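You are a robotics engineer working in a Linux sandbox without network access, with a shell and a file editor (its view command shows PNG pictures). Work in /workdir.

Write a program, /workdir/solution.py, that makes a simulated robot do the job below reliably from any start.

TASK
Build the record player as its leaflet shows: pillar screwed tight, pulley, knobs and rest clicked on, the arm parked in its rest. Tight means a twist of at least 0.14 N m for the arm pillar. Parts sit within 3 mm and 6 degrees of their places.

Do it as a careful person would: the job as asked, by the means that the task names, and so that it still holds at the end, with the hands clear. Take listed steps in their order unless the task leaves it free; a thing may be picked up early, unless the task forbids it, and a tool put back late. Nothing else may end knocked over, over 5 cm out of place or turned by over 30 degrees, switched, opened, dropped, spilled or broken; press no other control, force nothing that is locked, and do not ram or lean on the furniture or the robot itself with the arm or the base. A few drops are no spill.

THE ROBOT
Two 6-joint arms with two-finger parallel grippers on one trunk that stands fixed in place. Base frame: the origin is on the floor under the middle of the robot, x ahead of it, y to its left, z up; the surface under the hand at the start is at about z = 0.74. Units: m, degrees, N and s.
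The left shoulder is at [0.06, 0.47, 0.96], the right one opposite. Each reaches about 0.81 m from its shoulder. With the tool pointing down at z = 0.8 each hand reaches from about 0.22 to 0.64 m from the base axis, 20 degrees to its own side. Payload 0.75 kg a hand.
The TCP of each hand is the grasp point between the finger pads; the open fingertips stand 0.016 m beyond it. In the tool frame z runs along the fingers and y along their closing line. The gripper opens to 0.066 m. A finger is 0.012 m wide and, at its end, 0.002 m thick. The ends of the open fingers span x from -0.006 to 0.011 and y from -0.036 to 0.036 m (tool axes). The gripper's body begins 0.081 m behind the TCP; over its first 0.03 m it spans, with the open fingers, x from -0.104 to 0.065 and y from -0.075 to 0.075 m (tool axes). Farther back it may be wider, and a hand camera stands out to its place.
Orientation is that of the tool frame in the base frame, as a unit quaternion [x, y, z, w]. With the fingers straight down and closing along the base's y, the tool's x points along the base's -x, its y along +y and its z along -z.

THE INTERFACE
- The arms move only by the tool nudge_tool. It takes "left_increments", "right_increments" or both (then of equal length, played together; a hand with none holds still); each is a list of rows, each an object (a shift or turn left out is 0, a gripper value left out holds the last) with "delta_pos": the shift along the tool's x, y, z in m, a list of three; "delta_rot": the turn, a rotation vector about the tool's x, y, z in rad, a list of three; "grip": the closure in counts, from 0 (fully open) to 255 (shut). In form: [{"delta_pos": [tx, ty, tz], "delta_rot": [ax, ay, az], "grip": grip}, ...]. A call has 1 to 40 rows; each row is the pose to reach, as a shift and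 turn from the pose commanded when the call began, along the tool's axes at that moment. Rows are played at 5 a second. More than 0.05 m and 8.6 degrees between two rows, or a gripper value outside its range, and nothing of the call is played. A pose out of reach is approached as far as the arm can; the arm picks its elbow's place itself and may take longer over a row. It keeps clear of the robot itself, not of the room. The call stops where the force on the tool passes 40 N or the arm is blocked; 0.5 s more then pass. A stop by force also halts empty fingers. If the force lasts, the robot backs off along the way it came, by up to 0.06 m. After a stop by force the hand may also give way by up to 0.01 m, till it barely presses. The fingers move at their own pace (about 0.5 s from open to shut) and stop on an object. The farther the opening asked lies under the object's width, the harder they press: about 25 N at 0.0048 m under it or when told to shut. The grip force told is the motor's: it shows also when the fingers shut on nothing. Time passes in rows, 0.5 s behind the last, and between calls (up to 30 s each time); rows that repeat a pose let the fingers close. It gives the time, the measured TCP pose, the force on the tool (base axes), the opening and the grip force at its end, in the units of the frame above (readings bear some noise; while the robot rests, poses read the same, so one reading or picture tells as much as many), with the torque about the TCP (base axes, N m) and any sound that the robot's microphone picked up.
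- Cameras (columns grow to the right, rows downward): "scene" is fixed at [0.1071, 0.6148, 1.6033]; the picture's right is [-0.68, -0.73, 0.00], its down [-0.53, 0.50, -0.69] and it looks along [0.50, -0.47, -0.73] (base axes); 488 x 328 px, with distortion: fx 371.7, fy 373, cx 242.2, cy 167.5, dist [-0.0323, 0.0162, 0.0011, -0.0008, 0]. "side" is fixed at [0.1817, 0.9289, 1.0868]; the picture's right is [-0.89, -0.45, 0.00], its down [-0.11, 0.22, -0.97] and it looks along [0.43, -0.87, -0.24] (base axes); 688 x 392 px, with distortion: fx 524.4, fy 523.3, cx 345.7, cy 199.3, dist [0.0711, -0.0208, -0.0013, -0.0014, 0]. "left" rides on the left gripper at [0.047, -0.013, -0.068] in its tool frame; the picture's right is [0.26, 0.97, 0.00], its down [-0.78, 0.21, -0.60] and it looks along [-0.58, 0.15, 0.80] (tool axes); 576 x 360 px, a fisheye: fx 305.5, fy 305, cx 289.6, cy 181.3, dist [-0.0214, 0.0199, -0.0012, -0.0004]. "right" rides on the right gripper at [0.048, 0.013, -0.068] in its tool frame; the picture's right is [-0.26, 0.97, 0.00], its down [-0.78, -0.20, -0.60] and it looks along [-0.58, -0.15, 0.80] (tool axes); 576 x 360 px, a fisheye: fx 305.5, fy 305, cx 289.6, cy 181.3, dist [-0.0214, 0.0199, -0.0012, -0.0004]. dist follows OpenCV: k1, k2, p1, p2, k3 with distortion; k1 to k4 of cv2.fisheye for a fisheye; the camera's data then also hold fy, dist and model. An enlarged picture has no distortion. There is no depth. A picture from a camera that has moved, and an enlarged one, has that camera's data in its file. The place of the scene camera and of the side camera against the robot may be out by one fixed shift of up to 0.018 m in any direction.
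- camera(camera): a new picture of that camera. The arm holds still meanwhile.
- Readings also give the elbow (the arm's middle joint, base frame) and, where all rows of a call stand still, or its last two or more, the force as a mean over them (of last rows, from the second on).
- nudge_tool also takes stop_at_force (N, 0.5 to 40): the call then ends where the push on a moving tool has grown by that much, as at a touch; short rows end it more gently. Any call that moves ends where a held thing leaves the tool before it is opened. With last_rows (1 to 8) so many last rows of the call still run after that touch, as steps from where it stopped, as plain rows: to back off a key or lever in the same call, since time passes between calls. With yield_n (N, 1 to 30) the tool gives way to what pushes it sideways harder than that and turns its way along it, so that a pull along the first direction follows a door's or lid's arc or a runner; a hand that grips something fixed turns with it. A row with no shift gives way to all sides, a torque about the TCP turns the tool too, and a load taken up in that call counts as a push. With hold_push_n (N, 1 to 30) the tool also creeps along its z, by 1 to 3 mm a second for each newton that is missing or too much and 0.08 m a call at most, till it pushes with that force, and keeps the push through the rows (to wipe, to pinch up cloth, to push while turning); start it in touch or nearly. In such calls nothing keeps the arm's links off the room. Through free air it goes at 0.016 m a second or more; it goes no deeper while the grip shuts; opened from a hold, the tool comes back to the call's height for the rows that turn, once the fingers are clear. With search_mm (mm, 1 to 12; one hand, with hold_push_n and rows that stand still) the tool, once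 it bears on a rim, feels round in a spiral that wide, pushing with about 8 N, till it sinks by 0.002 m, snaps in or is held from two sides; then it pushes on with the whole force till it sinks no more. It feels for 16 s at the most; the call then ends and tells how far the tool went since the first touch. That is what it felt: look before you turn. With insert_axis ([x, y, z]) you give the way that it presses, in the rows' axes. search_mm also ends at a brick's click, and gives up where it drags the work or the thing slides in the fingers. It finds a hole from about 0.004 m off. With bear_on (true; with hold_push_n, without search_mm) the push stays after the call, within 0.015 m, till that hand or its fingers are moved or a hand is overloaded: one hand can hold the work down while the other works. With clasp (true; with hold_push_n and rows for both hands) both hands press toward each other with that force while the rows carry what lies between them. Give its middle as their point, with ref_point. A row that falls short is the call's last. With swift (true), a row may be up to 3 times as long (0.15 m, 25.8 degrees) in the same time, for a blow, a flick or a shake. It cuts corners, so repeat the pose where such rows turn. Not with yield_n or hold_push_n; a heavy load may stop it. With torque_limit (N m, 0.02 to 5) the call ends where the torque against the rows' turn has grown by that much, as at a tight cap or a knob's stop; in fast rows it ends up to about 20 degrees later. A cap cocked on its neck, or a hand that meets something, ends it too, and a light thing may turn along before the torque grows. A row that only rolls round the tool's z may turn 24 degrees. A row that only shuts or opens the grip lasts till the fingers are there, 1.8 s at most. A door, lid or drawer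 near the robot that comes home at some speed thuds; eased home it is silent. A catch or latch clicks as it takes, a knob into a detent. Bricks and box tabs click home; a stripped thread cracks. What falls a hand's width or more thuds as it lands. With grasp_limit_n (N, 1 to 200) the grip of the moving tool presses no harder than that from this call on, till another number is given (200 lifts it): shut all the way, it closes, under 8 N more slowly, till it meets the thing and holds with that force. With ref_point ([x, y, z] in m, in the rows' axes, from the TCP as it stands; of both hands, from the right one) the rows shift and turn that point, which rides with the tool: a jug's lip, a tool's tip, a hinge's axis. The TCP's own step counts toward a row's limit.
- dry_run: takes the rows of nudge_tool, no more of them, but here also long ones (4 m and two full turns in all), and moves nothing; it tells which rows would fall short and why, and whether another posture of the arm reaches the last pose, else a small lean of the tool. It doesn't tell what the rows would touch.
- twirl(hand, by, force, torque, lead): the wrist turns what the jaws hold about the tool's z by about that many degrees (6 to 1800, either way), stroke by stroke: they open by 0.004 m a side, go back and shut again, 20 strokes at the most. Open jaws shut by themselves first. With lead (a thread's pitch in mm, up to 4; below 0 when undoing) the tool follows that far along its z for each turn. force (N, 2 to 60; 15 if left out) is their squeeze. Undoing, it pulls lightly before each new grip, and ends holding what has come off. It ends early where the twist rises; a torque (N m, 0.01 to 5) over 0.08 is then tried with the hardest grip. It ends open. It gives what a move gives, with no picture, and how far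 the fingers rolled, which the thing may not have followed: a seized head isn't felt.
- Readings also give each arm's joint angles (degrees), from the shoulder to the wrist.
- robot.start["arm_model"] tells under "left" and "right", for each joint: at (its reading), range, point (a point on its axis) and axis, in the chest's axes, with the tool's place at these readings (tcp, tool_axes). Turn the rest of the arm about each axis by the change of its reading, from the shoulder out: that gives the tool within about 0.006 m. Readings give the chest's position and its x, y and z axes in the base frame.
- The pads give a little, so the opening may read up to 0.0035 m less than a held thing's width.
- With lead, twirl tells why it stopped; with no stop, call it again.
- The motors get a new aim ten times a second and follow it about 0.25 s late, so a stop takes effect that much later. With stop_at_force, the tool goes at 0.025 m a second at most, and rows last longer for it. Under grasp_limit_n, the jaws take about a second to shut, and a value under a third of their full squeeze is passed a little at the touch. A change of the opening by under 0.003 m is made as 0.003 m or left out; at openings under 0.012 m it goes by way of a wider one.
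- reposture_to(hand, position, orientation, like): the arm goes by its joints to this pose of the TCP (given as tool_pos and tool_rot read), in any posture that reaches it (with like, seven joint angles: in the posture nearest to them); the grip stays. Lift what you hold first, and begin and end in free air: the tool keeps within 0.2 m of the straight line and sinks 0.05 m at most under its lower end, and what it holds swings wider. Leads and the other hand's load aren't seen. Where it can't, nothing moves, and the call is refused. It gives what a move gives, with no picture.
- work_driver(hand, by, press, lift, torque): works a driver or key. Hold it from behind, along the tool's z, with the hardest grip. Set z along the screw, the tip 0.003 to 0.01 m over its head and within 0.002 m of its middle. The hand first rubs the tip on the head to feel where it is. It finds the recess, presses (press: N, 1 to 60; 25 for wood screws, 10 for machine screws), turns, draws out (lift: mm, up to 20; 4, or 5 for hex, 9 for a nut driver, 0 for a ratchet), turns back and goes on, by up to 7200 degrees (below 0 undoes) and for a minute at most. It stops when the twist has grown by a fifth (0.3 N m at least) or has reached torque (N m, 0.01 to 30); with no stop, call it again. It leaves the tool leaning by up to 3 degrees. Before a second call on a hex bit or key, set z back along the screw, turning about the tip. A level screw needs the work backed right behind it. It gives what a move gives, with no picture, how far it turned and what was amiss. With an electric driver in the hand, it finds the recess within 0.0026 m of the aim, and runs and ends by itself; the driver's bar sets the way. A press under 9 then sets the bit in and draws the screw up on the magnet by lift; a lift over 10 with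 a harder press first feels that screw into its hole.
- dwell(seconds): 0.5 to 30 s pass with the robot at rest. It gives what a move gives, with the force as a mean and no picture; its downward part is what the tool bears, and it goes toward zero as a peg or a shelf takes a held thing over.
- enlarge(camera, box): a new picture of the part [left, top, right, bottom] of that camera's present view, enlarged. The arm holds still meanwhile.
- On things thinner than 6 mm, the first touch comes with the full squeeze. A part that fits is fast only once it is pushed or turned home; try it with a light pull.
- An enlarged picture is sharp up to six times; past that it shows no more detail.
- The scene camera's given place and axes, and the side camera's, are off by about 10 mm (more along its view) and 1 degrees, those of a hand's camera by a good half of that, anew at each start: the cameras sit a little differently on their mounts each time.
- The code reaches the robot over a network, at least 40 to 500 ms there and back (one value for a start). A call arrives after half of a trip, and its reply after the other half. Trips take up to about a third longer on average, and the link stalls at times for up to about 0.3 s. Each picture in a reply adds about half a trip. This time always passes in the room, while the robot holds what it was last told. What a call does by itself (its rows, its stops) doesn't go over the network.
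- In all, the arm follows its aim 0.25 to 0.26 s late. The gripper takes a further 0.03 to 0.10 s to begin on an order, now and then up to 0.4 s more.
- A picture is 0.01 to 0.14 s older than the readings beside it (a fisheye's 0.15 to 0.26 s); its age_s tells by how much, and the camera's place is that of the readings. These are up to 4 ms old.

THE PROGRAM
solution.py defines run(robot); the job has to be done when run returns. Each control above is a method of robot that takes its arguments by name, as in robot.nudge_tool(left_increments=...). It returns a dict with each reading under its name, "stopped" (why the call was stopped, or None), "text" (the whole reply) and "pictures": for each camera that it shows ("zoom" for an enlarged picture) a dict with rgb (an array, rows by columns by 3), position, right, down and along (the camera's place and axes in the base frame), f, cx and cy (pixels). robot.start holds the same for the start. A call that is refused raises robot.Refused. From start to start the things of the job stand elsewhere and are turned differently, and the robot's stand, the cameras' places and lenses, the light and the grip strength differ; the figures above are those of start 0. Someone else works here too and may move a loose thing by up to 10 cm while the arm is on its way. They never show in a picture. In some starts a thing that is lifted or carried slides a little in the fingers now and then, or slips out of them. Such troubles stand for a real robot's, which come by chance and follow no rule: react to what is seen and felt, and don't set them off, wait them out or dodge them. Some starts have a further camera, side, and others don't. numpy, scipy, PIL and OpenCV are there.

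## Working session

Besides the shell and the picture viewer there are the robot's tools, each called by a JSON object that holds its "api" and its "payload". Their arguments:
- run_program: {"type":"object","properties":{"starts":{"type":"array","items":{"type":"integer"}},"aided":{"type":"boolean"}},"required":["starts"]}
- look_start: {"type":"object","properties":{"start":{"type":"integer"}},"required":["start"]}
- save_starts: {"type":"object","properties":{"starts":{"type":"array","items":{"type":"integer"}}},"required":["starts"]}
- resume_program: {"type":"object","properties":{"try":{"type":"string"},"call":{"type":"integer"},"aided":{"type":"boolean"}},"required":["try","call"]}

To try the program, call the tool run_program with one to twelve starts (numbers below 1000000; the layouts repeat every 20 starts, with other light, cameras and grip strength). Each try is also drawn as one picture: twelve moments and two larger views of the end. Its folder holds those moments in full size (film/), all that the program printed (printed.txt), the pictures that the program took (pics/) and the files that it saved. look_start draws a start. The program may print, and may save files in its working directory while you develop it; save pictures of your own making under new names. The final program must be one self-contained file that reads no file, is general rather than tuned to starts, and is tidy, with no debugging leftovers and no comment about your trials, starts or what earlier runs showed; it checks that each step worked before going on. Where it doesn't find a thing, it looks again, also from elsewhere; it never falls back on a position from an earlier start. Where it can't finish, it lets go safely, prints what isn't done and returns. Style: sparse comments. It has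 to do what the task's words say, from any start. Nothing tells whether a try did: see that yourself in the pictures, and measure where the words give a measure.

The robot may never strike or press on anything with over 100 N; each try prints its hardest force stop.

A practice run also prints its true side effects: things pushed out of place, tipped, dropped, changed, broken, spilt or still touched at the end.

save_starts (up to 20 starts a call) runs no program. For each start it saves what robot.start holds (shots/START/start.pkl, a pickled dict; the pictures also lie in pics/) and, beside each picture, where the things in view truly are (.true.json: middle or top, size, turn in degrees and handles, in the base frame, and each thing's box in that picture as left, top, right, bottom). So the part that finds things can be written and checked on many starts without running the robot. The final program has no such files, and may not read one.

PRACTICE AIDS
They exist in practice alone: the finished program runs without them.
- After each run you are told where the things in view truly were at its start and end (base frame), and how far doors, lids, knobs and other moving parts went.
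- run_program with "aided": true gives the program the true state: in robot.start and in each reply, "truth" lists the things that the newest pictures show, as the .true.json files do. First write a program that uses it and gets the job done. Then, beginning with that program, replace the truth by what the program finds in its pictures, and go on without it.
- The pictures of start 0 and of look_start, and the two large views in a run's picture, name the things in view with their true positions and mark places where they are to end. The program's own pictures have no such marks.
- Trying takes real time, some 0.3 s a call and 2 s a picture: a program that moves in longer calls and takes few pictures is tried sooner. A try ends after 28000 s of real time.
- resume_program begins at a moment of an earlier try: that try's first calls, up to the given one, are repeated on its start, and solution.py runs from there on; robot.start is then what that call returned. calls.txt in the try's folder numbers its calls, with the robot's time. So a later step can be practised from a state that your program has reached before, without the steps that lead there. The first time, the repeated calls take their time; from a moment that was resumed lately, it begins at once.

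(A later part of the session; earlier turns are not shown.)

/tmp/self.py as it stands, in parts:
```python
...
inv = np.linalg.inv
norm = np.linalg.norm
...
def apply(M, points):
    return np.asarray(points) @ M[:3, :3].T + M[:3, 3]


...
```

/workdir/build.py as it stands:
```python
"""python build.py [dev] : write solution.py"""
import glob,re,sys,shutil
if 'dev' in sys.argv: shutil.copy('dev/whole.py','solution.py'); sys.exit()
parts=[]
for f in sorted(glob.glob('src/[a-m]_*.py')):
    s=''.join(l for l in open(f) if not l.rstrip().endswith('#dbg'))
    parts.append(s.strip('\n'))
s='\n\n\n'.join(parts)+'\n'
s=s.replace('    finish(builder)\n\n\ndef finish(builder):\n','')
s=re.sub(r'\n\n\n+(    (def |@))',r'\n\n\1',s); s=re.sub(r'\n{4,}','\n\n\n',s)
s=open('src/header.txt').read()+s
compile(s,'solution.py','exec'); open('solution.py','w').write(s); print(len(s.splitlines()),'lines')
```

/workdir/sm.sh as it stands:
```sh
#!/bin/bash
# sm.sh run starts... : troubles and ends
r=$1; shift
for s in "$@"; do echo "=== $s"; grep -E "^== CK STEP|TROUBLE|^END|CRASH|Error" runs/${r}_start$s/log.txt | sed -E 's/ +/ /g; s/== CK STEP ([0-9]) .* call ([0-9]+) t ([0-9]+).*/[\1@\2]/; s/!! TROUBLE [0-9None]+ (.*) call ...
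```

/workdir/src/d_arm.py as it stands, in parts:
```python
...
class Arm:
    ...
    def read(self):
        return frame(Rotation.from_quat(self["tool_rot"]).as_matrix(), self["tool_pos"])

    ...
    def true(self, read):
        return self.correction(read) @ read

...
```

{"api": "run_program", "payload": {"starts": [180,181,182,183,190,194,195,196]}}

```text
start 180: the program ran to its end; ended at 1071 s after 638 calls; force stops 0; side effects: none; picture: runs/033_start180/film.png
truly, at the start (base frame, m): player plinth middle [0.576, 0.053, 0.779], turned -174.0 degrees; idler wheel middle [0.507, 0.289, 0.755], turned 61.0 degrees; turntable platter middle [0.64, 0.3, 0.77], turned -90.0 degrees; tone arm middle [0.643, -0.248, 0.764], turned 100.0 degrees; balance weight middle [0.615, -0.31, 0.762], turned -90.0 degrees; pickup head middle [0.421, -0.281, 0.759], turned -164.0 degrees; motor pulley middle [0.452, 0.328, 0.757], turned 115.0 degrees; arm pillar middle [0.665, -0.347, 0.766], turned 151.0 degrees; arm rest middle [0.643, -0.398, 0.755], turned -90.0 degrees; control knob middle [0.462, 0.385, 0.758], turned -155.0 degrees; control knob middle [0.503, 0.463, 0.758], turned 14.0 degrees; green work board middle [0.585, 0.04, 0.754], turned -90.0 degrees
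truly, at the end (base frame, m): player plinth middle [0.454, 0.051, 0.779], turned -147.0 degrees; idler wheel middle [0.539, 0.051, 0.8], turned 64.0 degrees; turntable platter middle [0.49, 0.069, 0.815], turned -119.0 degrees; tone arm middle [0.396, -0.007, 0.828], turned -146.0 degrees; balance weight middle [0.429, -0.056, 0.834], turned -146.0 degrees; pickup head middle [0.351, 0.061, 0.831], turned -146.0 degrees; motor pulley middle [0.525, 0.073, 0.802], turned 115.0 degrees; arm pillar middle [0.418, -0.039, 0.809], turned -70.0 degrees; arm rest middle [0.375, 0.025, 0.816], turned -146.0 degrees; control knob middle [0.5, 0.172, 0.802], turned 178.0 degrees; control knob middle [0.387, 0.098, 0.802], turned -42.0 degrees
The record player is built.

start 181: the program ran to its end; ended at 2213 s after 1137 calls; force stops 2, the hardest at 42 N; side effects: none; picture: runs/033_start181/film.png
truly, at the start (base frame, m): player plinth middle [0.499, -0.08, 0.779], turned 177.0 degrees; idler wheel middle [0.42, 0.317, 0.755], turned 38.0 degrees; turntable platter middle [0.588, 0.239, 0.77], turned 1.0 degrees; tone arm middle [0.711, -0.241, 0.758], turned 71.0 degrees; balance weight middle [0.604, -0.416, 0.762], turned -89.0 degrees; pickup head middle [0.431, -0.348, 0.759], turned -112.0 degrees; motor pulley middle [0.478, 0.316, 0.757], turned -178.0 degrees; arm pillar middle [0.547, -0.366, 0.766], turned 118.0 degrees; arm rest middle [0.658, -0.141, 0.757], turned -170.0 degrees; control knob middle [0.415, 0.202, 0.758], turned 45.0 degrees; control knob middle [0.585, 0.359, 0.758], turned 31.0 degrees; green work board middle [0.566, -0.067, 0.754], turned -89.0 degrees
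truly, at the end (base frame, m): player plinth middle [0.426, -0.018, 0.777], turned -177.0 degrees; idler wheel middle [0.499, -0.061, 0.8], turned -47.0 degrees; turntable platter middle [0.465, -0.02, 0.814], turned 131.0 degrees; tone arm middle [0.346, -0.038, 0.824], turned -177.0 degrees; balance weight middle [0.349, -0.098, 0.829], turned -177.0 degrees; pickup head middle [0.341, 0.043, 0.826], turned -176.0 degrees; motor pulley middle [0.497, -0.035, 0.802], turned -97.0 degrees; arm pillar middle [0.348, -0.077, 0.805], turned 10.0 degrees; arm rest middle [0.344, -0.001, 0.812], turned 4.0 degrees; control knob middle [0.526, 0.064, 0.802], turned 48.0 degrees; control knob middle [0.391, 0.056, 0.798], turned -9.0 degrees
Trying again: the pulley is not home
Trying again: the pulley is not home
Trying again: the pulley is not home
Trying again: stopped in row 3 (left hand): the arm was blocked; the commanded pose is now the measured one
Trying again: stopped in row 7 (left hand): the arm was blocked; the commanded pose is now the measured one
Trying again: stopped in row 7 (left hand): the arm was blocked; the commanded pose is now the measured one
Trying again: stopped in row 6 (left hand): the arm was blocked; the commanded pose is now the measured one
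stopped in row 13 (left hand): the arm was blocked; the commanded pose is now the measured one
Trying again: the pickup head is not home
The record player is built.

start 182: the program ran to its end; ended at 1852 s after 923 calls; force stops 0; side effects: none; picture: runs/033_start182/film.png
truly, at the start (base frame, m): player plinth middle [0.571, -0.079, 0.779], turned -178.0 degrees; idler wheel middle [0.544, 0.146, 0.755], turned 113.0 degrees; turntable platter middle [0.631, 0.294, 0.77], turned -59.0 degrees; tone arm middle [0.68, -0.29, 0.759], turned 93.0 degrees; balance weight middle [0.615, -0.41, 0.762], turned -90.0 degrees; pickup head middle [0.557, -0.457, 0.759], turned -93.0 degrees; motor pulley middle [0.511, -0.199, 0.757], turned -170.0 degrees; arm pillar middle [0.38, -0.387, 0.752], turned 112.0 degrees; arm rest middle [0.436, -0.312, 0.757], turned -105.0 degrees; control knob middle [0.474, 0.264, 0.758], turned -73.0 degrees; control knob middle [0.395, 0.063, 0.751], turned -92.0 degrees; green work board middle [0.585, -0.06, 0.754], turned -90.0 degrees
truly, at the end (base frame, m): player plinth middle [0.376, -0.071, 0.775], turned 178.0 degrees; idler wheel middle [0.444, -0.119, 0.799], turned 51.0 degrees; turntable platter middle [0.414, -0.077, 0.812], turned -106.0 degrees; tone arm middle [0.293, -0.084, 0.82], turned 179.0 degrees; balance weight middle [0.291, -0.144, 0.825], turned 179.0 degrees; pickup head middle [0.295, -0.003, 0.822], turned 179.0 degrees; motor pulley middle [0.445, -0.094, 0.801], turned -54.0 degrees; arm pillar middle [0.293, -0.124, 0.8], turned 17.0 degrees; arm rest middle [0.295, -0.047, 0.807], turned 178.0 degrees; control knob middle [0.347, 0.006, 0.795], turned -105.0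 degrees; control knob middle [0.482, 0.002, 0.802], turned -154.0 degrees
Trying again: the arm rest is not home
The record player is built.

start 183: the program ran to its end; ended at 1387 s after 738 calls; force stops 0; side effects: none; picture: runs/033_start183/film.png
truly, at the start (base frame, m): player plinth middle [0.538, -0.033, 0.779], turned -91.0 degrees; idler wheel middle [0.475, 0.151, 0.755], turned -97.0 degrees; turntable platter middle [0.632, 0.225, 0.77], turned -91.0 degrees; tone arm middle [0.461, -0.357, 0.76], turned 89.0 degrees; balance weight middle [0.596, -0.384, 0.762], turned -91.0 degrees; pickup head middle [0.697, -0.147, 0.759], turned 151.0 degrees; motor pulley middle [0.62, 0.345, 0.757], turned -109.0 degrees; arm pillar middle [0.622, -0.278, 0.766], turned 129.0 degrees; arm rest middle [0.582, -0.246, 0.757], turned -21.0 degrees; control knob middle [0.415, 0.064, 0.758], turned -51.0 degrees; control knob middle [0.435, 0.369, 0.758], turned -17.0 degrees
truly, at the end (base frame, m): player plinth middle [0.467, -0.034, 0.779], turned -104.0 degrees; idler wheel middle [0.528, 0.024, 0.8], turned -113.0 degrees; turntable platter middle [0.481, 0.004, 0.815], turned -122.0 degrees; tone arm middle [0.463, -0.116, 0.829], turned -103.0 degrees; balance weight middle [0.521, -0.129, 0.834], turned -103.0 degrees; pickup head middle [0.384, -0.097, 0.831], turned -101.0 degrees; motor pulley middle [0.504, 0.03, 0.802], turned -155.0 degrees; arm pillar middle [0.501, -0.125, 0.809], turned 5.0 degrees; arm rest middle [0.427, -0.107, 0.816], turned 78.0 degrees; control knob middle [0.417, 0.086, 0.802], turned -144.0 degrees; control knob middle [0.386, -0.045, 0.802], turned -76.0 degrees
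Trying again: the grasp has missed
Trying again: the knob is no longer there
The record player is built.

start 190: the program ran to its end; ended at 1198 s after 703 calls; force stops 0; side effects: none; picture: runs/033_start190/film.png
truly, at the start (base frame, m): player plinth middle [0.483, 0.015, 0.779], turned -91.0 degrees; idler wheel middle [0.445, 0.408, 0.755], turned 88.0 degrees; turntable platter middle [0.576, 0.322, 0.77], turned 21.0 degrees; tone arm middle [0.599, -0.243, 0.764], turned -68.0 degrees; balance weight middle [0.545, -0.335, 0.762], turned -91.0 degrees; pickup head middle [0.411, -0.214, 0.759], turned -78.0 degrees; motor pulley middle [0.606, 0.085, 0.757], turned 34.0 degrees; arm pillar middle [0.463, -0.333, 0.766], turned 68.0 degrees; arm rest middle [0.368, -0.33, 0.757], turned -71.0 degrees; control knob middle [0.405, 0.351, 0.758], turned 163.0 degrees; control knob middle [0.444, 0.169, 0.758], turned 48.0 degrees; green work board middle [0.518, 0.015, 0.754], turned -91.0 degrees
truly, at the end (base frame, m): player plinth middle [0.447, -0.038, 0.779], turned -90.0 degrees; idler wheel middle [0.494, 0.033, 0.8], turned 29.0 degrees; turntable platter middle [0.452, 0.002, 0.815], turned -24.0 degrees; tone arm middle [0.463, -0.118, 0.829], turned -90.0 degrees; balance weight middle [0.523, -0.119, 0.834], turned -90.0 degrees; pickup head middle [0.382, -0.118, 0.831], turned -91.0 degrees; motor pulley middle [0.468, 0.033, 0.802], turned 60.0 degrees; arm pillar middle [0.502, -0.119, 0.809], turned -52.0 degrees; arm rest middle [0.425, -0.118, 0.816], turned -89.0 degrees; control knob middle [0.371, -0.068, 0.802], turned 163.0 degrees; control knob middle [0.371, 0.067, 0.802], turned 33.0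 degrees
Trying again: the pulley is not home
The record player is built.

start 194: the program ran to its end; ended at 1562 s after 886 calls; force stops 0; side effects: none; picture: runs/033_start194/film.png
truly, at the start (base frame, m): player plinth middle [0.535, -0.057, 0.779], turned -3.0 degrees; idler wheel middle [0.421, 0.153, 0.755], turned 122.0 degrees; turntable platter middle [0.602, 0.268, 0.77], turned -2.0 degrees; tone arm middle [0.675, -0.409, 0.756], turned 25.0 degrees; balance weight middle [0.58, -0.345, 0.762], turned -92.0 degrees; pickup head middle [0.513, -0.396, 0.759], turned -86.0 degrees; motor pulley middle [0.425, 0.373, 0.757], turned 12.0 degrees; arm pillar middle [0.701, -0.252, 0.766], turned -103.0 degrees; arm rest middle [0.687, -0.204, 0.757], turned -137.0 degrees; control knob middle [0.514, 0.407, 0.758], turned -1.0 degrees; control knob middle [0.439, 0.246, 0.758], turned -76.0 degrees; green work board middle [0.564, 0.006, 0.754], turned -92.0 degrees
truly, at the end (base frame, m): player plinth middle [0.374, 0.055, 0.775], turned 10.0 degrees; idler wheel middle [0.295, 0.088, 0.793], turned 76.0 degrees; turntable platter middle [0.332, 0.053, 0.809], turned -143.0 degrees; tone arm middle [0.448, 0.084, 0.828], turned 10.0 degrees; balance weight middle [0.437, 0.143, 0.833], turned 10.0 degrees; pickup head middle [0.462, 0.004, 0.832], turned 9.0 degrees; motor pulley middle [0.3, 0.063, 0.794], turned 2.0 degrees; arm pillar middle [0.442, 0.123, 0.809], turned -72.0 degrees; arm rest middle [0.455, 0.047, 0.816], turned -169.0 degrees; control knob middle [0.416, -0.015, 0.8], turned -67.0 degrees; control knob middle [0.283, -0.038, 0.793], turned -51.0 degrees
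Trying again: the pulley is not home
The record player is built.

start 195: the program ran to its end; ended at 1848 s after 1059 calls; force stops 0; side effects: none; picture: runs/033_start195/film.png
truly, at the start (base frame, m): player plinth middle [0.621, 0.075, 0.779], turned -92.0 degrees; idler wheel middle [0.423, 0.23, 0.755], turned 54.0 degrees; turntable platter middle [0.614, 0.32, 0.77], turned -89.0 degrees; tone arm middle [0.582, -0.125, 0.76], turned -67.0 degrees; balance weight middle [0.604, -0.291, 0.762], turned -89.0 degrees; pickup head middle [0.413, -0.257, 0.759], turned 110.0 degrees; motor pulley middle [0.44, 0.439, 0.757], turned -61.0 degrees; arm pillar middle [0.555, -0.264, 0.766], turned 93.0 degrees; arm rest middle [0.629, -0.246, 0.757], turned 68.0 degrees; control knob middle [0.427, 0.281, 0.758], turned 169.0 degrees; control knob middle [0.602, 0.455, 0.758], turned -50.0 degrees; green work board middle [0.566, 0.058, 0.754], turned -89.0 degrees
truly, at the end (base frame, m): player plinth middle [0.443, 0.032, 0.779], turned -114.0 degrees; idler wheel middle [0.514, 0.078, 0.8], turned 75.0 degrees; turntable platter middle [0.464, 0.067, 0.815], turned -114.0 degrees; tone arm middle [0.425, -0.047, 0.829], turned -114.0 degrees; balance weight middle [0.479, -0.072, 0.834], turned -114.0 degrees; pickup head middle [0.351, -0.013, 0.831], turned -115.0 degrees; motor pulley middle [0.491, 0.089, 0.802], turned -121.0 degrees; arm pillar middle [0.461, -0.063, 0.809], turned -44.0 degrees; arm rest middle [0.39, -0.032, 0.816], turned -114.0 degrees; control knob middle [0.416, 0.159, 0.802], turned 159.0 degrees; control knob middle [0.361, 0.036, 0.802], turned -132.0 degrees
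Trying again: what the hand was to take is not there
Trying again: the knob is no longer there
Trying again: the knob is not home
Trying again: the tone arm is no longer there
Trying again: the tone arm is not home
The record player is built.

start 196: the program ran to its end; ended at 1360 s after 734 calls; force stops 0; side effects: none; picture: runs/033_start196/film.png
truly, at the start (base frame, m): player plinth middle [0.489, 0.072, 0.779], turned -91.0 degrees; idler wheel middle [0.43, 0.446, 0.755], turned 119.0 degrees; turntable platter middle [0.579, 0.391, 0.77], turned 144.0 degrees; tone arm middle [0.475, -0.203, 0.766], turned 80.0 degrees; balance weight middle [0.55, -0.279, 0.762], turned -91.0 degrees; pickup head middle [0.469, -0.331, 0.759], turned 156.0 degrees; motor pulley middle [0.385, 0.267, 0.757], turned -129.0 degrees; arm pillar middle [0.605, -0.093, 0.766], turned 39.0 degrees; arm rest middle [0.555, -0.079, 0.757], turned -146.0 degrees; control knob middle [0.363, 0.164, 0.758], turned 48.0 degrees; control knob middle [0.366, 0.336, 0.758], turned 13.0 degrees; green work board middle [0.524, 0.071, 0.754], turned -91.0 degrees
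truly, at the end (base frame, m): player plinth middle [0.453, 0.043, 0.779], turned -128.0 degrees; idler wheel middle [0.534, 0.07, 0.8], turned 125.0 degrees; turntable platter middle [0.481, 0.071, 0.815], turned 121.0 degrees; tone arm middle [0.416, -0.03, 0.828], turned -128.0 degrees; balance weight middle [0.462, -0.067, 0.834], turned -128.0 degrees; pickup head middle [0.352, 0.02, 0.831], turned -126.0 degrees; motor pulley middle [0.513, 0.086, 0.802], turned -149.0 degrees; arm pillar middle [0.446, -0.054, 0.809], turned 157.0 degrees; arm rest middle [0.386, -0.007, 0.816], turned -127.0 degrees; control knob middle [0.458, 0.172, 0.802], turned 56.0 degrees; control knob middle [0.374, 0.066, 0.802], turned -10.0 degrees
The record player is built.
```

```bash
cd /workdir; ls runs/033_start181 | head -20; ls runs/033_start181/film; cat runs/033_start181/printed.txt | head -30; tail -3 runs/033_start181/calls.txt | cut -c1-300; grep -n "def verdict" -A22 dev/*.py | head -60; grep -nE "^(MOTOR|IDLER_PIN|BEARING|STUD|PEG|KNOB_SHAFTS)|MOTOR,|BEARING, " src/c_shapes.py | head
```

```text
calls.txt
film
film.png
pics
printed.txt
solution.py
00_0s.png
01_56s.png
02_108s.png
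03_189s.png
04_317s.png
05_498s.png
06_769s.png
07_1010s.png
08_1248s.png
09_1460s.png
10_1805s.png
11_2213s.png
Trying again: the pulley is not home
Trying again: the pulley is not home
Trying again: the pulley is not home
Trying again: stopped in row 3 (left hand): the arm was blocked; the commanded pose is now the measured one
Trying again: stopped in row 7 (left hand): the arm was blocked; the commanded pose is now the measured one
Trying again: stopped in row 7 (left hand): the arm was blocked; the commanded pose is now the measured one
Trying again: stopped in row 6 (left hand): the arm was blocked; the commanded pose is now the measured one
stopped in row 13 (left hand): the arm was blocked; the commanded pose is now the measured one
Trying again: the pickup head is not home
The record player is built.
1135 2205.4 s enlarge
1136 2205.9 s enlarge
1137 2213.2 s nudge_tool
dev/lab.py:59:def verdict(b):
dev/lab.py-60-    T=b.robot.truth
dev/lab.py-61-    if 'player plinth' not in T: return
dev/lab.py-62-    p=T['player plinth'][0]; L('TRUTH',{k:[(t['centre'],t['yaw'],t['tilt']) for t in v] for k,v in T.items()})
2:MOTOR, IDLER_PIN, BEARING = (-71.0, 20.8), (-71.0, 46.6), (-39.8, 5.0)
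3:KNOB_SHAFTS, STUD, PEG = [(-104.8, -75.8), (30.1, -75.8)], (80.3, 55.0), (80.3, -22.1)
28:    pin(MOTOR, 2, 1.9, 12.3, 0.7)
```

View /workdir/runs/033_start181/film.png

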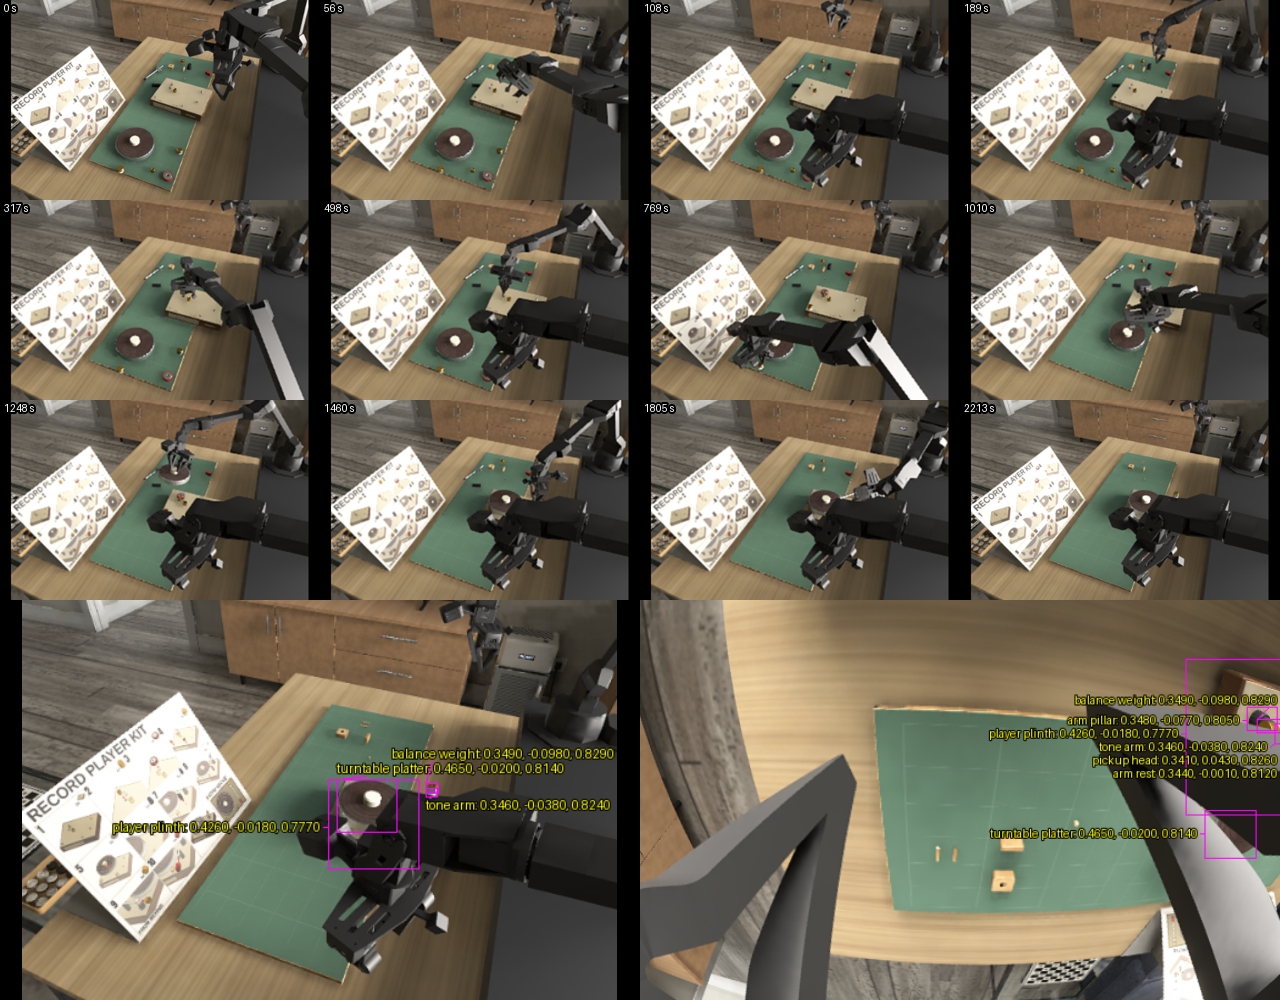

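```bash
cd /workdir; cat > dev/chk.py <<'EOF'
"""python dev/chk.py < text : residuals of the true end places against the finished player (rigid fit)."""
import re,sys,numpy as np
from scipy.spatial.transform import Rotation
N={'player plinth':(0,0,-13),'idler wheel':(-71,46.6,8),'turntable platter':(-39.8,5,23),'tone arm':(80.3,16,36.6),'balance weight':(80.3,76,41.6),'pickup head':(80.3,-65,39),
   'motor pulley':(-71,20.8,10),'arm pillar':(80.3,55,17),'arm rest':(80.3,-22.1,24)}
K=[(-104.8,-75.8,10),(30.1,-75.8,10)]
for line in sys.stdin:
    if not line.strip(): continue
    tag,rest=line.split(None,1)
    v=np.array([float(x) for x in re.findall(r'-?\d+\.?\d*',rest)]).reshape(-1,4)
    names=list(N)+['knob','knob']; best=None
    P=v[:,:3]*(1000 if v[0,2]<2 else 1)
    for k in (K,K[::-1]):
        A=np.array(list(N.values())+k,float)
        R=Rotation.align_vectors(P-P.mean(0),A-A.mean(0))[0]; res=R.inv().apply(P-P.mean(0))-(A-A.mean(0))
        if best is None or np.abs(res).sum()<best[0]: best=(np.abs(res).sum(),res,R)
    res,R=best[1:]; d=np.linalg.norm(res,axis=1); yaw=(v[:,3]-v[0,3]+90)%180-90
    print(tag,'worst %.1f %s'%(d.max(),names[d.argmax()]),'| dz',' '.join('%.1f'%z for z in res[:,2]),'| yaw arm/weight/head/rest',yaw[[3,4,5,8]],'tilt %.1f'%np.degrees(np.arccos(R.as_matrix()[2,2])))
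EOF
python dev/chk.py <<'EOF'
180 454 51 779 -147  539 51 800 64  490 69 815 -119  396 -7 828 -146  429 -56 834 -146  351 61 831 -146  525 73 802 115  418 -39 809 -70  375 25 816 -146  500 172 802 178  387 98 802 -42
181 426 -18 777 -177  499 -61 800 -47  465 -20 814 131  346 -38 824 -177  349 -98 829 -177  341 43 826 -176  497 -35 802 -97  348 -77 805 10  344 -1 812 4  526 64 802 48  391 56 798 -9
182 376 -71 775 178  444 -119 799 51  414 -77 812 -106  293 -84 820 179  291 -144 825 179  295 -3 822 179  445 -94 801 -54  293 -124 800 17  295 -47 807 178  347 6 795 -105  482 2 802 -154
183 467 -34 779 -104  528 24 800 -113  481 4 815 -122  463 -116 829 -103  521 -129 834 -103  384 -97 831 -101  504 30 802 -155  501 -125 809 5  427 -107 816 78  417 86 802 -144  386 -45 802 -76
190 447 -38 779 -90  494 33 800 29  452 2 815 -24  463 -118 829 -90  523 -119 834 -90  382 -118 831 -91  468 33 802 60  502 -119 809 -52  425 -118 816 -89  371 -68 802 163  371 67 802 33
194 374 55 775 10  295 88 793 76  332 53 809 -143  448 84 828 10  437 143 833 10  462 4 832 9  300 63 794 2  442 123 809 -72  455 47 816 -169  416 -15 800 -67  283 -38 793 -51
195 443 32 779 -114  514 78 800 75  464 67 815 -114  425 -47 829 -114  479 -72 834 -114  351 -13 831 -115  491 89 802 -121  461 -63 809 -44  390 -32 816 -114  416 159 802 159  361 36 802 -132
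196 453 43 779 -128  534 70 800 125  481 71 815 121  416 -30 828 -128  462 -67 834 -128  352 20 831 -126  513 86 802 -149  446 -54 809 157  386 -7 816 -127  458 172 802 56  374 66 802 -10
EOF
python - <<'EOF'
import json,glob
f=sorted(glob.glob('/workdir/shots/0/pics/*.true.json'))
print(f)
if f: print(open(f[0]).read()[:1800])
EOF
sed -n 1,12p runs/033_start181/calls.txt; ls runs/033_start181/pics | wc -l
```

```text
180 worst 0.7 tone arm | dz 0.0 -0.1 -0.0 -0.6 0.4 0.1 -0.0 -0.0 0.1 0.1 0.1 | yaw arm/weight/head/rest [1. 1. 1. 1.] tilt 0.1
181 worst 1.0 arm rest | dz 0.3 -0.0 0.2 -0.2 -0.6 -0.0 0.2 0.1 0.6 -0.1 -0.4 | yaw arm/weight/head/rest [0. 0. 1. 1.] tilt 1.6
182 worst 0.8 player plinth | dz 0.8 -0.0 -0.2 0.2 -0.1 0.2 0.1 -0.5 -0.0 -0.3 -0.1 | yaw arm/weight/head/rest [1. 1. 1. 0.] tilt 2.9
183 worst 0.9 balance weight | dz -0.1 -0.1 -0.0 0.2 0.1 0.0 -0.1 -0.3 -0.1 0.2 0.1 | yaw arm/weight/head/rest [1. 1. 3. 2.] tilt 0.1
190 worst 0.6 arm pillar | dz -0.1 -0.0 -0.0 0.3 0.2 -0.1 -0.0 -0.2 -0.1 -0.0 0.1 | yaw arm/weight/head/rest [ 0.  0. -1.  1.] tilt 0.1
194 worst 0.8 pickup head | dz -0.1 0.7 -0.0 -0.6 -0.2 0.7 -0.4 0.2 -0.1 0.1 -0.2 | yaw arm/weight/head/rest [ 0.  0. -1.  1.] tilt 2.9
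195 worst 1.2 pickup head | dz -0.1 -0.0 0.0 0.2 0.1 -0.1 0.0 -0.3 -0.2 0.2 0.0 | yaw arm/weight/head/rest [ 0.  0. -1.  0.] tilt 0.1
196 worst 0.8 balance weight | dz 0.0 -0.1 -0.0 -0.6 0.4 0.1 -0.1 -0.0 0.1 0.0 0.1 | yaw arm/weight/head/rest [0. 0. 2. 1.] tilt 0.1
['/workdir/shots/0/pics/000_left.true.json', '/workdir/shots/0/pics/000_right.true.json', '/workdir/shots/0/pics/000_scene.true.json', '/workdir/shots/0/pics/000_side.true.json']
{"time_s": 0.0, "things": [{"name": "player plinth", "centre": [0.576, 0.053, 0.779], "size": [0.25, 0.19, 0.059], "yaw": -174.0, "tilt": 0, "foot_top_z": [0.75, 0.809], "box": [86, 79, 235, 264]}, {"name": "idler wheel", "centre": [0.507, 0.289, 0.755], "size": [0.036, 0.035, 0.011], "yaw": 61.0, "tilt": 0, "foot_top_z": [0.75, 0.761], "box": [329, 162, 357, 189]}, {"name": "turntable platter", "centre": [0.64, 0.3, 0.77], "size": [0.151, 0.151, 0.04], "yaw": -90.0, "tilt": 0, "foot_top_z": [0.75, 0.79], "box": [272, 206, 371, 284]}, {"name": "tone arm", "centre": [0.643, -0.248, 0.764], "size": [0.022, 0.159, 0.031], "yaw": 100.0, "tilt": 3, "foot_top_z": [0.745, 0.783], "box": [9, 134, 26, 156]}, {"name": "balance weight", "centre": [0.615, -0.31, 0.762], "size": [0.023, 0.023, 0.018], "yaw": -90.0, "tilt": 90, "foot_top_z": [0.75, 0.773], "box": [0, 145, 13, 157]}, {"name": "pickup head", "centre": [0.421, -0.281, 0.759], "size": [0.018, 0.032, 0.019], "yaw": -164.0, "tilt": 0, "foot_top_z": [0.75, 0.769], "box": [-13, 43, 11, 64]}, {"name": "motor pulley", "centre": [0.452, 0.328, 0.757], "size": [0.014, 0.014, 0.014], "yaw": 115.0, "tilt": 0, "foot_top_z": [0.75, 0.764], "box": [379, 141, 392, 155]}, {"name": "arm pillar", "centre": [0.665, -0.347, 0.766], "size": [0.027, 0.027, 0.032], "yaw": 151.0, "tilt": 0, "foot_top_z": [0.75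, 0.782]}, {"name": "arm rest", "centre": [0.643, -0.398, 0.755], "size": [0.014, 0.014, 0.046], "yaw": -90.0, "tilt": 71, "foot_top_z": [0.74, 0.769], "box": [-18, 145, -6, 158]}, {"name": "control knob", "centre": [0.462, 0.385, 0.758], "size": [0.022, 0.022, 0.017], "yaw": -155.0, "tilt": 0, "foot_top_z": [0.75, 0.767], "box": [410, 156, 430, 176]}, {"name": "control knob", "centre": [0.503, 0.463, 0.758], "size": [0.022, 0.022, 0.017]
1 3.4 s nudge_tool
2 7.5 s nudge_tool
3 7.8 s camera
4 12.2 s nudge_tool
5 12.5 s enlarge
6 17.2 s nudge_tool
7 17.5 s enlarge
8 21.5 s nudge_tool
9 21.8 s enlarge
10 29.4 s nudge_tool
11 29.7 s enlarge
12 33.3 s nudge_tool
556
```

```bash
cd /workdir; mkdir -p bak/0033b && cp src/* bak/0033b/ && cp solution.py bak/solution_033.py; python build.py dev; df -h /workdir | tail -1; du -sh runs; sed -n 1,80p dev/lab.py | cut -c1-220
```

```text
/dev/vda        252G   13G   69G  16% /
11G	runs
exec(open('/workdir/dev/dv.py').read())
import io,traceback
G=globals()
def truth(robot,r=None):
    o={}
    for t in (r or robot.start).get('truth',[]): o.setdefault(t['name'],[]).append(t)
    return o
def pack(v):
    d={k:x for k,x in v.__dict__.items() if k not in('_tones','blockers','rgb')}; d['jpg']=cv2.imencode('.png',v.rgb)[1]; return d
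def unpack(d):
    v=View.__new__(View); v.__dict__.update(d); v.rgb=cv2.imdecode(d['jpg'],1); v._tones={}; v._paints=None
    v.blockers=[(s,v.tool,0.5*MM) for s in finger_solids(v.width)] if 'tool' in d else []; return v
def layout(i):
    seen={}
    for f in glob.glob(f'/workdir/shots/{i%20}/pics/*.true.json'):
        for t in json.load(open(f))['things']: seen[(t['name'],tuple(t['centre']))]=t
    return list(seen.values())
def start_no():
    try: return int(os.getcwd().split('start')[-1].split('_')[0])
    except Exception: return None
LOG=[None]
def L(*a):
    if LOG[0] is None: LOG[0]=open('log.txt','a')
    print(*a,file=LOG[0],flush=True)
class Spy:
    def __init__(s,robot,n=0): s.robot,s.n,s.start,s.Refused,s.truth,s.t=robot,n,robot.start,robot.Refused,{},0
    def __getattr__(s,name):
        def f(**kw):
            try: r=getattr(s.robot,name)(**kw)
            except s.Refused as e: L('   REFUSED',name,e); raise
            s.n+=1; s.t=r.get('t',s.t); s.last=r
            s.truth.update(truth(None,r))
            opt={k:(len(v) if 'increments' in k else v) for k,v in kw.items()}
            open('texts.txt','a').write(f'--- {s.n} {name} {opt}\n{r.get("text")}\n')
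            return r
        return f
def registry(robot):
    R={k:v for k,v in G.items() if isinstance(v,(type,Part,Shape)) and (not isinstance(v,type) or v.__module__==Part.__module__)}
    R.update({k+'.shape':v.shape for k,v in G.items() if isinstance(v,Part)}); R['robot']=robot; return R
def save(job,path):
    ids={id(v):k for k,v in registry(job.robot).items()}
    class P(pickle.Pickler):
        def persistent_id(s,o): return ids.get(id(o))
    View.__getstate__=lambda v:{**v.__dict__,'_tones':{},'_paints':None}
    P(open(path,'wb'),2).dump(job)
def load(path,robot=None):
    R=registry(robot)
    class U(pickle.Unpickler):
        def persistent_load(s,k): return R[k]
    return U(open(path,'rb')).load()
def checkpoint(job,tag):
    save(job,f'ck_{job.robot.n}.pkl'); L(f'== CK {tag} call {job.robot.n} t {job.robot.t:.0f} cpu {time.process_time():.0f} mem {__import__("resource").getrusage(0).ru_maxrss//1024}')
PICS=[]
def show(view,items,text=''):
    k=len(glob.glob('v_*.jpg')); im=draw(view,items,1,f'{k} {text}'); cv2.imwrite('v_%03d.jpg'%k,im[:,:,::-1],[1,88]); return k
def mm(x): return np.round(np.asarray(x)*1000,1)
def dpose(A,B):
    x=offset(A,B); return f'{mm(x[:3])} {np.round(np.degrees(x[3:]),1)}'
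def verdict(b):
    T=b.robot.truth
    if 'player plinth' not in T: return
    p=T['player plinth'][0]; L('TRUTH',{k:[(t['centre'],t['yaw'],t['tilt']) for t in v] for k,v in T.items()})
```

{"api": "run_program", "payload": {"starts": [181,184,185,186,187,188,189,191], "aided": true}}

```text
start 181: the program ran to its end; ended at 1550 s after 810 calls; force stops 0; side effects: none; picture: runs/034_start181/film.png
truly, at the start (base frame, m): player plinth middle [0.499, -0.08, 0.779], turned 177.0 degrees; idler wheel middle [0.42, 0.317, 0.755], turned 38.0 degrees; turntable platter middle [0.588, 0.239, 0.77], turned 1.0 degrees; tone arm middle [0.711, -0.241, 0.758], turned 71.0 degrees; balance weight middle [0.604, -0.416, 0.762], turned -89.0 degrees; pickup head middle [0.431, -0.348, 0.759], turned -112.0 degrees; motor pulley middle [0.478, 0.316, 0.757], turned -178.0 degrees; arm pillar middle [0.547, -0.366, 0.766], turned 118.0 degrees; arm rest middle [0.658, -0.141, 0.757], turned -170.0 degrees; control knob middle [0.415, 0.202, 0.758], turned 45.0 degrees; control knob middle [0.585, 0.359, 0.758], turned 31.0 degrees; green work board middle [0.566, -0.067, 0.754], turned -89.0 degrees
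truly, at the end (base frame, m): player plinth middle [0.42, -0.056, 0.777], turned -176.0 degrees; idler wheel middle [0.493, -0.097, 0.8], turned -46.0 degrees; turntable platter middle [0.459, -0.058, 0.814], turned -97.0 degrees; tone arm middle [0.34, -0.077, 0.824], turned -176.0 degrees; balance weight middle [0.344, -0.137, 0.829], turned -176.0 degrees; pickup head middle [0.333, 0.005, 0.826], turned -176.0 degrees; motor pulley middle [0.492, -0.072, 0.802], turned -167.0 degrees; arm pillar middle [0.343, -0.116, 0.804], turned 11.0 degrees; arm rest middle [0.338, -0.04, 0.811], turned 4.0 degrees; control knob middle [0.519, 0.027, 0.802], turned 49.0 degrees; control knob middle [0.384, 0.018, 0.798], turned -8.0 degrees
Trying again: stopped in row 5 (left hand): the arm was blocked; the commanded pose is now the measured one
The record player is built.

start 184: the program ran to its end; ended at 2020 s after 996 calls; force stops 0; side effects: none; picture: runs/034_start184/film.png
truly, at the start (base frame, m): player plinth middle [0.567, -0.065, 0.779], turned -144.0 degrees; idler wheel middle [0.619, 0.359, 0.755], turned 7.0 degrees; turntable platter middle [0.64, 0.2, 0.77], turned -90.0 degrees; tone arm middle [0.641, -0.304, 0.758], turned 138.0 degrees; balance weight middle [0.615, -0.41, 0.762], turned -90.0 degrees; pickup head middle [0.433, -0.331, 0.759], turned 116.0 degrees; motor pulley middle [0.445, 0.203, 0.757], turned 45.0 degrees; arm pillar middle [0.493, -0.309, 0.766], turned -81.0 degrees; arm rest middle [0.41, -0.269, 0.754], turned 180.0 degrees; control knob middle [0.407, 0.305, 0.751], turned 92.0 degrees; control knob middle [0.441, 0.125, 0.758], turned -101.0 degrees; green work board middle [0.585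, -0.06, 0.754], turned -90.0 degrees
truly, at the end (base frame, m): player plinth middle [0.467, -0.088, 0.779], turned -110.0 degrees; idler wheel middle [0.535, -0.038, 0.8], turned -54.0 degrees; turntable platter middle [0.485, -0.052, 0.815], turned -107.0 degrees; tone arm middle [0.453, -0.168, 0.828], turned -111.0 degrees; balance weight middle [0.509, -0.189, 0.834], turned -111.0 degrees; pickup head middle [0.378, -0.14, 0.831], turned -110.0 degrees; motor pulley middle [0.511, -0.028, 0.802], turned 64.0 degrees; arm pillar middle [0.49, -0.182, 0.809], turned 125.0 degrees; arm rest middle [0.418, -0.155, 0.816], turned -110.0 degrees; control knob middle [0.385, -0.089, 0.802], turned -38.0 degrees; control knob middle [0.432, 0.037, 0.802], turned -106.0 degrees
Trying again: the platter does not go onto its place
stopped in row 5 (left hand): the arm was blocked; the commanded pose is now the measured one
Trying again: stopped in row 5 (right hand): the held thing left the tool; the commanded pose is now the measured one
The record player is built.

start 185: the program ran to its end; ended at 1256 s after 743 calls; force stops 0; side effects: none; picture: runs/034_start185/film.png
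truly, at the start (base frame, m): player plinth middle [0.542, 0.032, 0.779], turned 20.0 degrees; idler wheel middle [0.469, 0.223, 0.755], turned -169.0 degrees; turntable platter middle [0.671, 0.278, 0.77], turned -90.0 degrees; tone arm middle [0.505, -0.34, 0.76], turned 88.0 degrees; balance weight middle [0.643, -0.331, 0.762], turned -90.0 degrees; pickup head middle [0.626, -0.174, 0.759], turned 1.0 degrees; motor pulley middle [0.531, 0.416, 0.757], turned -33.0 degrees; arm pillar middle [0.498, -0.287, 0.766], turned -21.0 degrees; arm rest middle [0.556, -0.304, 0.757], turned 117.0 degrees; control knob middle [0.474, 0.42, 0.758], turned -147.0 degrees; control knob middle [0.54, 0.345, 0.758], turned -14.0 degrees; green work board middle [0.615, 0.019, 0.754], turned -90.0 degrees
truly, at the end (base frame, m): player plinth middle [0.394, 0.001, 0.775], turned 13.0 degrees; idler wheel middle [0.313, 0.03, 0.792], turned 159.0 degrees; turntable platter middle [0.353, -0.004, 0.808], turned -123.0 degrees; tone arm middle [0.466, 0.034, 0.828], turned 13.0 degrees; balance weight middle [0.453, 0.092, 0.833], turned 13.0 degrees; pickup head middle [0.484, -0.045, 0.83], turned 12.0 degrees; motor pulley middle [0.319, 0.005, 0.794], turned -82.0 degrees; arm pillar middle [0.458, 0.072, 0.808], turned 21.0 degrees; arm rest middle [0.475, -0.003, 0.815], turned -166.0 degrees; control knob middle [0.439, -0.066, 0.798], turned 121.0 degrees; control knob middle [0.308, -0.097, 0.792], turned -76.0 degrees
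The record player is built.

start 186: the program ran to its end; ended at 1452 s after 844 calls; force stops 0; side effects: none; picture: runs/034_start186/film.png
truly, at the start (base frame, m): player plinth middle [0.411, 0.149, 0.777], turned -4.0 degrees; idler wheel middle [0.43, 0.543, 0.755], turned -5.0 degrees; turntable platter middle [0.59, 0.4, 0.77], turned -90.0 degrees; tone arm middle [0.693, 0.12, 0.756], turned 53.0 degrees; balance weight middle [0.565, -0.21, 0.762], turned -90.0 degrees; pickup head middle [0.476, -0.273, 0.759], turned 71.0 degrees; motor pulley middle [0.46, 0.438, 0.757], turned -145.0 degrees; arm pillar middle [0.59, -0.025, 0.766], turned 67.0 degrees; arm rest middle [0.631, -0.242, 0.757], turned -142.0 degrees; control knob middle [0.59, 0.565, 0.758], turned -125.0 degrees; control knob middle [0.36, 0.35, 0.751], turned 85.0 degrees; green work board middle [0.535, 0.14, 0.754], turned -90.0 degrees; record player kit leaflet middle [0.803, 0.42, 0.873], turned -90.0 degrees
truly, at the end (base frame, m): player plinth middle [0.41, 0.15, 0.777], turned -3.0 degrees; idler wheel middle [0.341, 0.2, 0.797], turned -86.0 degrees; turntable platter middle [0.369, 0.157, 0.812], turned -137.0 degrees; tone arm middle [0.489, 0.162, 0.828], turned -3.0 degrees; balance weight middle [0.492, 0.221, 0.834], turned -3.0 degrees; pickup head middle [0.484, 0.08, 0.831], turned -3.0 degrees; motor pulley middle [0.339, 0.174, 0.798], turned 167.0 degrees; arm pillar middle [0.492, 0.201, 0.809], turned 15.0 degrees; arm rest middle [0.488, 0.124, 0.816], turned 177.0 degrees; control knob middle [0.436, 0.072, 0.8], turned 173.0 degrees; control knob middle [0.301, 0.079, 0.797], turned 73.0 degrees; green work board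 middle [0.535, 0.14, 0.754], turned -90.0 degrees
Trying again: stopped in row 11 (right hand): the held thing left the tool; the commanded pose is now the measured one
The record player is built.

start 187: the program ran to its end; ended at 1503 s after 775 calls; force stops 0; side effects: none; picture: runs/034_start187/film.png
truly, at the start (base frame, m): player plinth middle [0.544, -0.012, 0.779], turned -164.0 degrees; idler wheel middle [0.394, 0.395, 0.755], turned -154.0 degrees; turntable platter middle [0.572, 0.234, 0.77], turned -73.0 degrees; tone arm middle [0.624, -0.284, 0.764], turned -98.0 degrees; balance weight middle [0.565, -0.36, 0.762], turned -90.0 degrees; pickup head middle [0.647, -0.386, 0.759], turned -83.0 degrees; motor pulley middle [0.362, 0.079, 0.746], turned -90.0 degrees; arm pillar middle [0.494, -0.305, 0.766], turned 123.0 degrees; arm rest middle [0.385, -0.278, 0.757], turned 96.0 degrees; control knob middle [0.418, 0.282, 0.758], turned 18.0 degrees; control knob middle [0.358, 0.182, 0.753], turned 16.0 degrees; green work board middle [0.535, -0.01, 0.754], turned -90.0 degrees
truly, at the end (base frame, m): player plinth middle [0.438, -0.052, 0.779], turned -162.0 degrees; idler wheel middle [0.52, -0.075, 0.8], turned 118.0 degrees; turntable platter middle [0.477, -0.045, 0.815], turned -115.0 degrees; tone arm middle [0.367, -0.092, 0.829], turned -162.0 degrees; balance weight middle [0.386, -0.149, 0.834], turned -162.0 degrees; pickup head middle [0.341, -0.014, 0.831], turned -162.0 degrees; motor pulley middle [0.512, -0.05, 0.802], turned -133.0 degrees; arm pillar middle [0.379, -0.13, 0.809], turned -9.0 degrees; arm rest middle [0.355, -0.056, 0.816], turned -162.0 degrees; control knob middle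 [0.386, 0.01, 0.802], turned -9.0 degrees; control knob middle [0.514, 0.052, 0.802], turned -120.0 degrees
Trying again: the pulley is not home
The record player is built.

start 188: the program ran to its end; ended at 1367 s after 678 calls; force stops 0; side effects: none; picture: runs/034_start188/film.png
truly, at the start (base frame, m): player plinth middle [0.449, -0.05, 0.777], turned -2.0 degrees; idler wheel middle [0.42, 0.198, 0.755], turned -72.0 degrees; turntable platter middle [0.616, 0.251, 0.77], turned -37.0 degrees; tone arm middle [0.689, -0.2, 0.764], turned -27.0 degrees; balance weight middle [0.605, -0.337, 0.762], turned -90.0 degrees; pickup head middle [0.442, -0.326, 0.759], turned -126.0 degrees; motor pulley middle [0.581, 0.083, 0.757], turned 30.0 degrees; arm pillar middle [0.567, -0.343, 0.766], turned -86.0 degrees; arm rest middle [0.435, -0.289, 0.757], turned -130.0 degrees; control knob middle [0.436, 0.4, 0.758], turned 144.0 degrees; control knob middle [0.504, 0.437, 0.758], turned 5.0 degrees; green work board middle [0.577, 0.013, 0.754], turned -90.0 degrees
truly, at the end (base frame, m): player plinth middle [0.375, -0.006, 0.775], turned 6.0 degrees; idler wheel middle [0.298, 0.033, 0.792], turned -97.0 degrees; turntable platter middle [0.333, -0.005, 0.808], turned -93.0 degrees; tone arm middle [0.45, 0.017, 0.828], turned 6.0 degrees; balance weight middle [0.444, 0.076, 0.833], turned 6.0 degrees; pickup head middle [0.459, -0.064, 0.831], turned 6.0 degrees; motor pulley middle [0.301, 0.007, 0.794], turned -13.0 degrees; arm pillar middle [0.447, 0.056, 0.808], turned -133.0 degrees; arm rest middle [0.454, -0.021, 0.815], turned 6.0 degrees; control knob middle [0.276, -0.092, 0.792], turned -1.0 degrees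; control knob middle [0.411, -0.079, 0.799], turned -94.0 degrees
The record player is built.

start 189: the program ran to its end; ended at 1523 s after 838 calls; force stops 0; side effects: none; picture: runs/034_start189/film.png
truly, at the start (base frame, m): player plinth middle [0.433, 0.063, 0.778], turned -4.0 degrees; idler wheel middle [0.562, 0.489, 0.755], turned 79.0 degrees; turntable platter middle [0.605, 0.329, 0.77], turned -89.0 degrees; tone arm middle [0.456, -0.296, 0.76], turned 158.0 degrees; balance weight middle [0.588, -0.282, 0.762], turned -89.0 degrees; pickup head middle [0.453, -0.119, 0.759], turned 39.0 degrees; motor pulley middle [0.475, 0.409, 0.757], turned 82.0 degrees; arm pillar middle [0.684, -0.269, 0.766], turned 162.0 degrees; arm rest middle [0.654, -0.17, 0.757], turned 139.0 degrees; control knob middle [0.434, 0.455, 0.758], turned 116.0 degrees; control knob middle [0.486, 0.491, 0.758], turned 73.0 degrees; green work board middle [0.553, 0.068, 0.754], turned -89.0 degrees
truly, at the end (base frame, m): player plinth middle [0.431, 0.129, 0.778], turned -19.0 degrees; idler wheel middle [0.378, 0.196, 0.797], turned 2.0 degrees; turntable platter middle [0.393, 0.146, 0.812], turned -137.0 degrees; tone arm middle [0.51, 0.118, 0.829], turned -18.0 degrees; balance weight middle [0.529, 0.175, 0.835], turned -18.0 degrees; pickup head middle [0.485, 0.041, 0.831], turned -19.0 degrees; motor pulley middle [0.369, 0.171, 0.799], turned 5.0 degrees; arm pillar middle [0.523, 0.155, 0.81], turned 82.0 degrees; arm rest middle [0.499, 0.082, 0.816], turned 163.0 degrees; control knob middle [0.307, 0.09, 0.796], turned 36.0 degrees; control knob middle [0.435, 0.047, 0.8], turned 9.0 degrees
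Trying again: the knob is not home
The record player is built.

start 191: the program ran to its end; ended at 2029 s after 1151 calls; force stops 0; side effects: none; picture: runs/034_start191/film.png
truly, at the start (base frame, m): player plinth middle [0.5, 0.09, 0.779], turned -90.0 degrees; idler wheel middle [0.364, 0.178, 0.753], turned 74.0 degrees; turntable platter middle [0.577, 0.392, 0.77], turned -40.0 degrees; tone arm middle [0.404, -0.148, 0.758], turned 155.0 degrees; balance weight middle [0.565, -0.26, 0.762], turned -90.0 degrees; pickup head middle [0.667, -0.079, 0.759], turned 36.0 degrees; motor pulley middle [0.631, 0.177, 0.757], turned 29.0 degrees; arm pillar middle [0.651, 0.129, 0.766], turned 83.0 degrees; arm rest middle [0.378, -0.029, 0.757], turned -176.0 degrees; control knob middle [0.442, 0.349, 0.758], turned 118.0 degrees; control knob middle [0.391, 0.293, 0.758], turned 139.0 degrees; green work board middle [0.535, 0.09, 0.754], turned -90.0 degrees
truly, at the end (base frame, m): player plinth middle [0.433, 0.183, 0.779], turned -73.0 degrees; idler wheel middle [0.457, 0.265, 0.8], turned -131.0 degrees; turntable platter middle [0.426, 0.222, 0.815], turned -66.0 degrees; tone arm middle [0.472, 0.111, 0.829], turned -73.0 degrees; balance weight middle [0.529, 0.129, 0.834], turned -73.0 degrees; pickup head middle [0.394, 0.087, 0.831], turned -73.0 degrees; motor pulley middle [0.432, 0.257, 0.802], turned 26.0 degrees; arm pillar middle [0.509, 0.123, 0.809], turned 11.0 degrees; arm rest middle [0.435, 0.1, 0.816], turned 107.0 degrees; control knob middle [0.369, 0.132, 0.802], turned 61.0 degrees; control knob middle [0.33, 0.261, 0.802], turned 171.0 degrees
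Trying again: the pulley is not home
Trying again: the fingers are blocked
Trying again: the platter is no longer there
Trying again: the arm rest is not home
Trying again: the arm rest does not go onto its place
The record player is built.
```

```bash
cd /workdir; ./sm.sh 034 181 184 186 187 189 191
```

```text
=== 181
[0@129] [1@209] [2@253] [3@297] !stopped in row 5 (left hand): the arm was blocked; the commanded pose is now the measured one @317 (ensure); [4@381] [5@467] [6@572] [7@699] [8@749] [9@797] END [] t 1549.8 cpu 182.95761088 
=== 184
[0@147] [1@197] [2@242] [3@341] !the platter does not go onto its place @418 (mount); [4@491] [5@581] [6@734] !stopped in row 5 (right hand): the held thing left the tool; the commanded pose is now the measured one @751 (ensure); [7@883] [8@936] [9@983] END [] t 2019.4 cpu 208.440878894 
=== 186
[0@111] [1@157] [2@230] [3@274] [4@322] [5@439] !stopped in row 11 (right hand): the held thing left the tool; the commanded pose is now the measured one @458 (ensure); [6@579] [7@672] [8@751] [9@831] END [] t 1452.2 cpu 191.513186235 
=== 187
!the pulley is not home @195 (fit); [0@221] [1@304] [2@347] [3@390] [4@447] [5@528] [6@617] [7@667] [8@717] [9@762] END [] t 1503.1 cpu 200.402262065 
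=== 189
[0@100] [1@148] !the knob is not home @198 (fit); [2@224] [3@265] [4@315] [5@452] [6@537] [7@693] [8@775] [9@824] END [] t 1522.8 cpu 172.837372043 
=== 191
!the pulley is not home @143 (fit); [0@160] [1@208] [2@251] !the fingers are blocked @279 (seize); [3@325] !the platter is no longer there @329 (locate); [4@404] [5@538] !the arm rest is not home @626 (fit); !the arm rest does not go onto its place @800 (mount); [6@876] [7@967] [8@1057] [9@1138] END [] t 2029.4 cpu 258.351146279 
```

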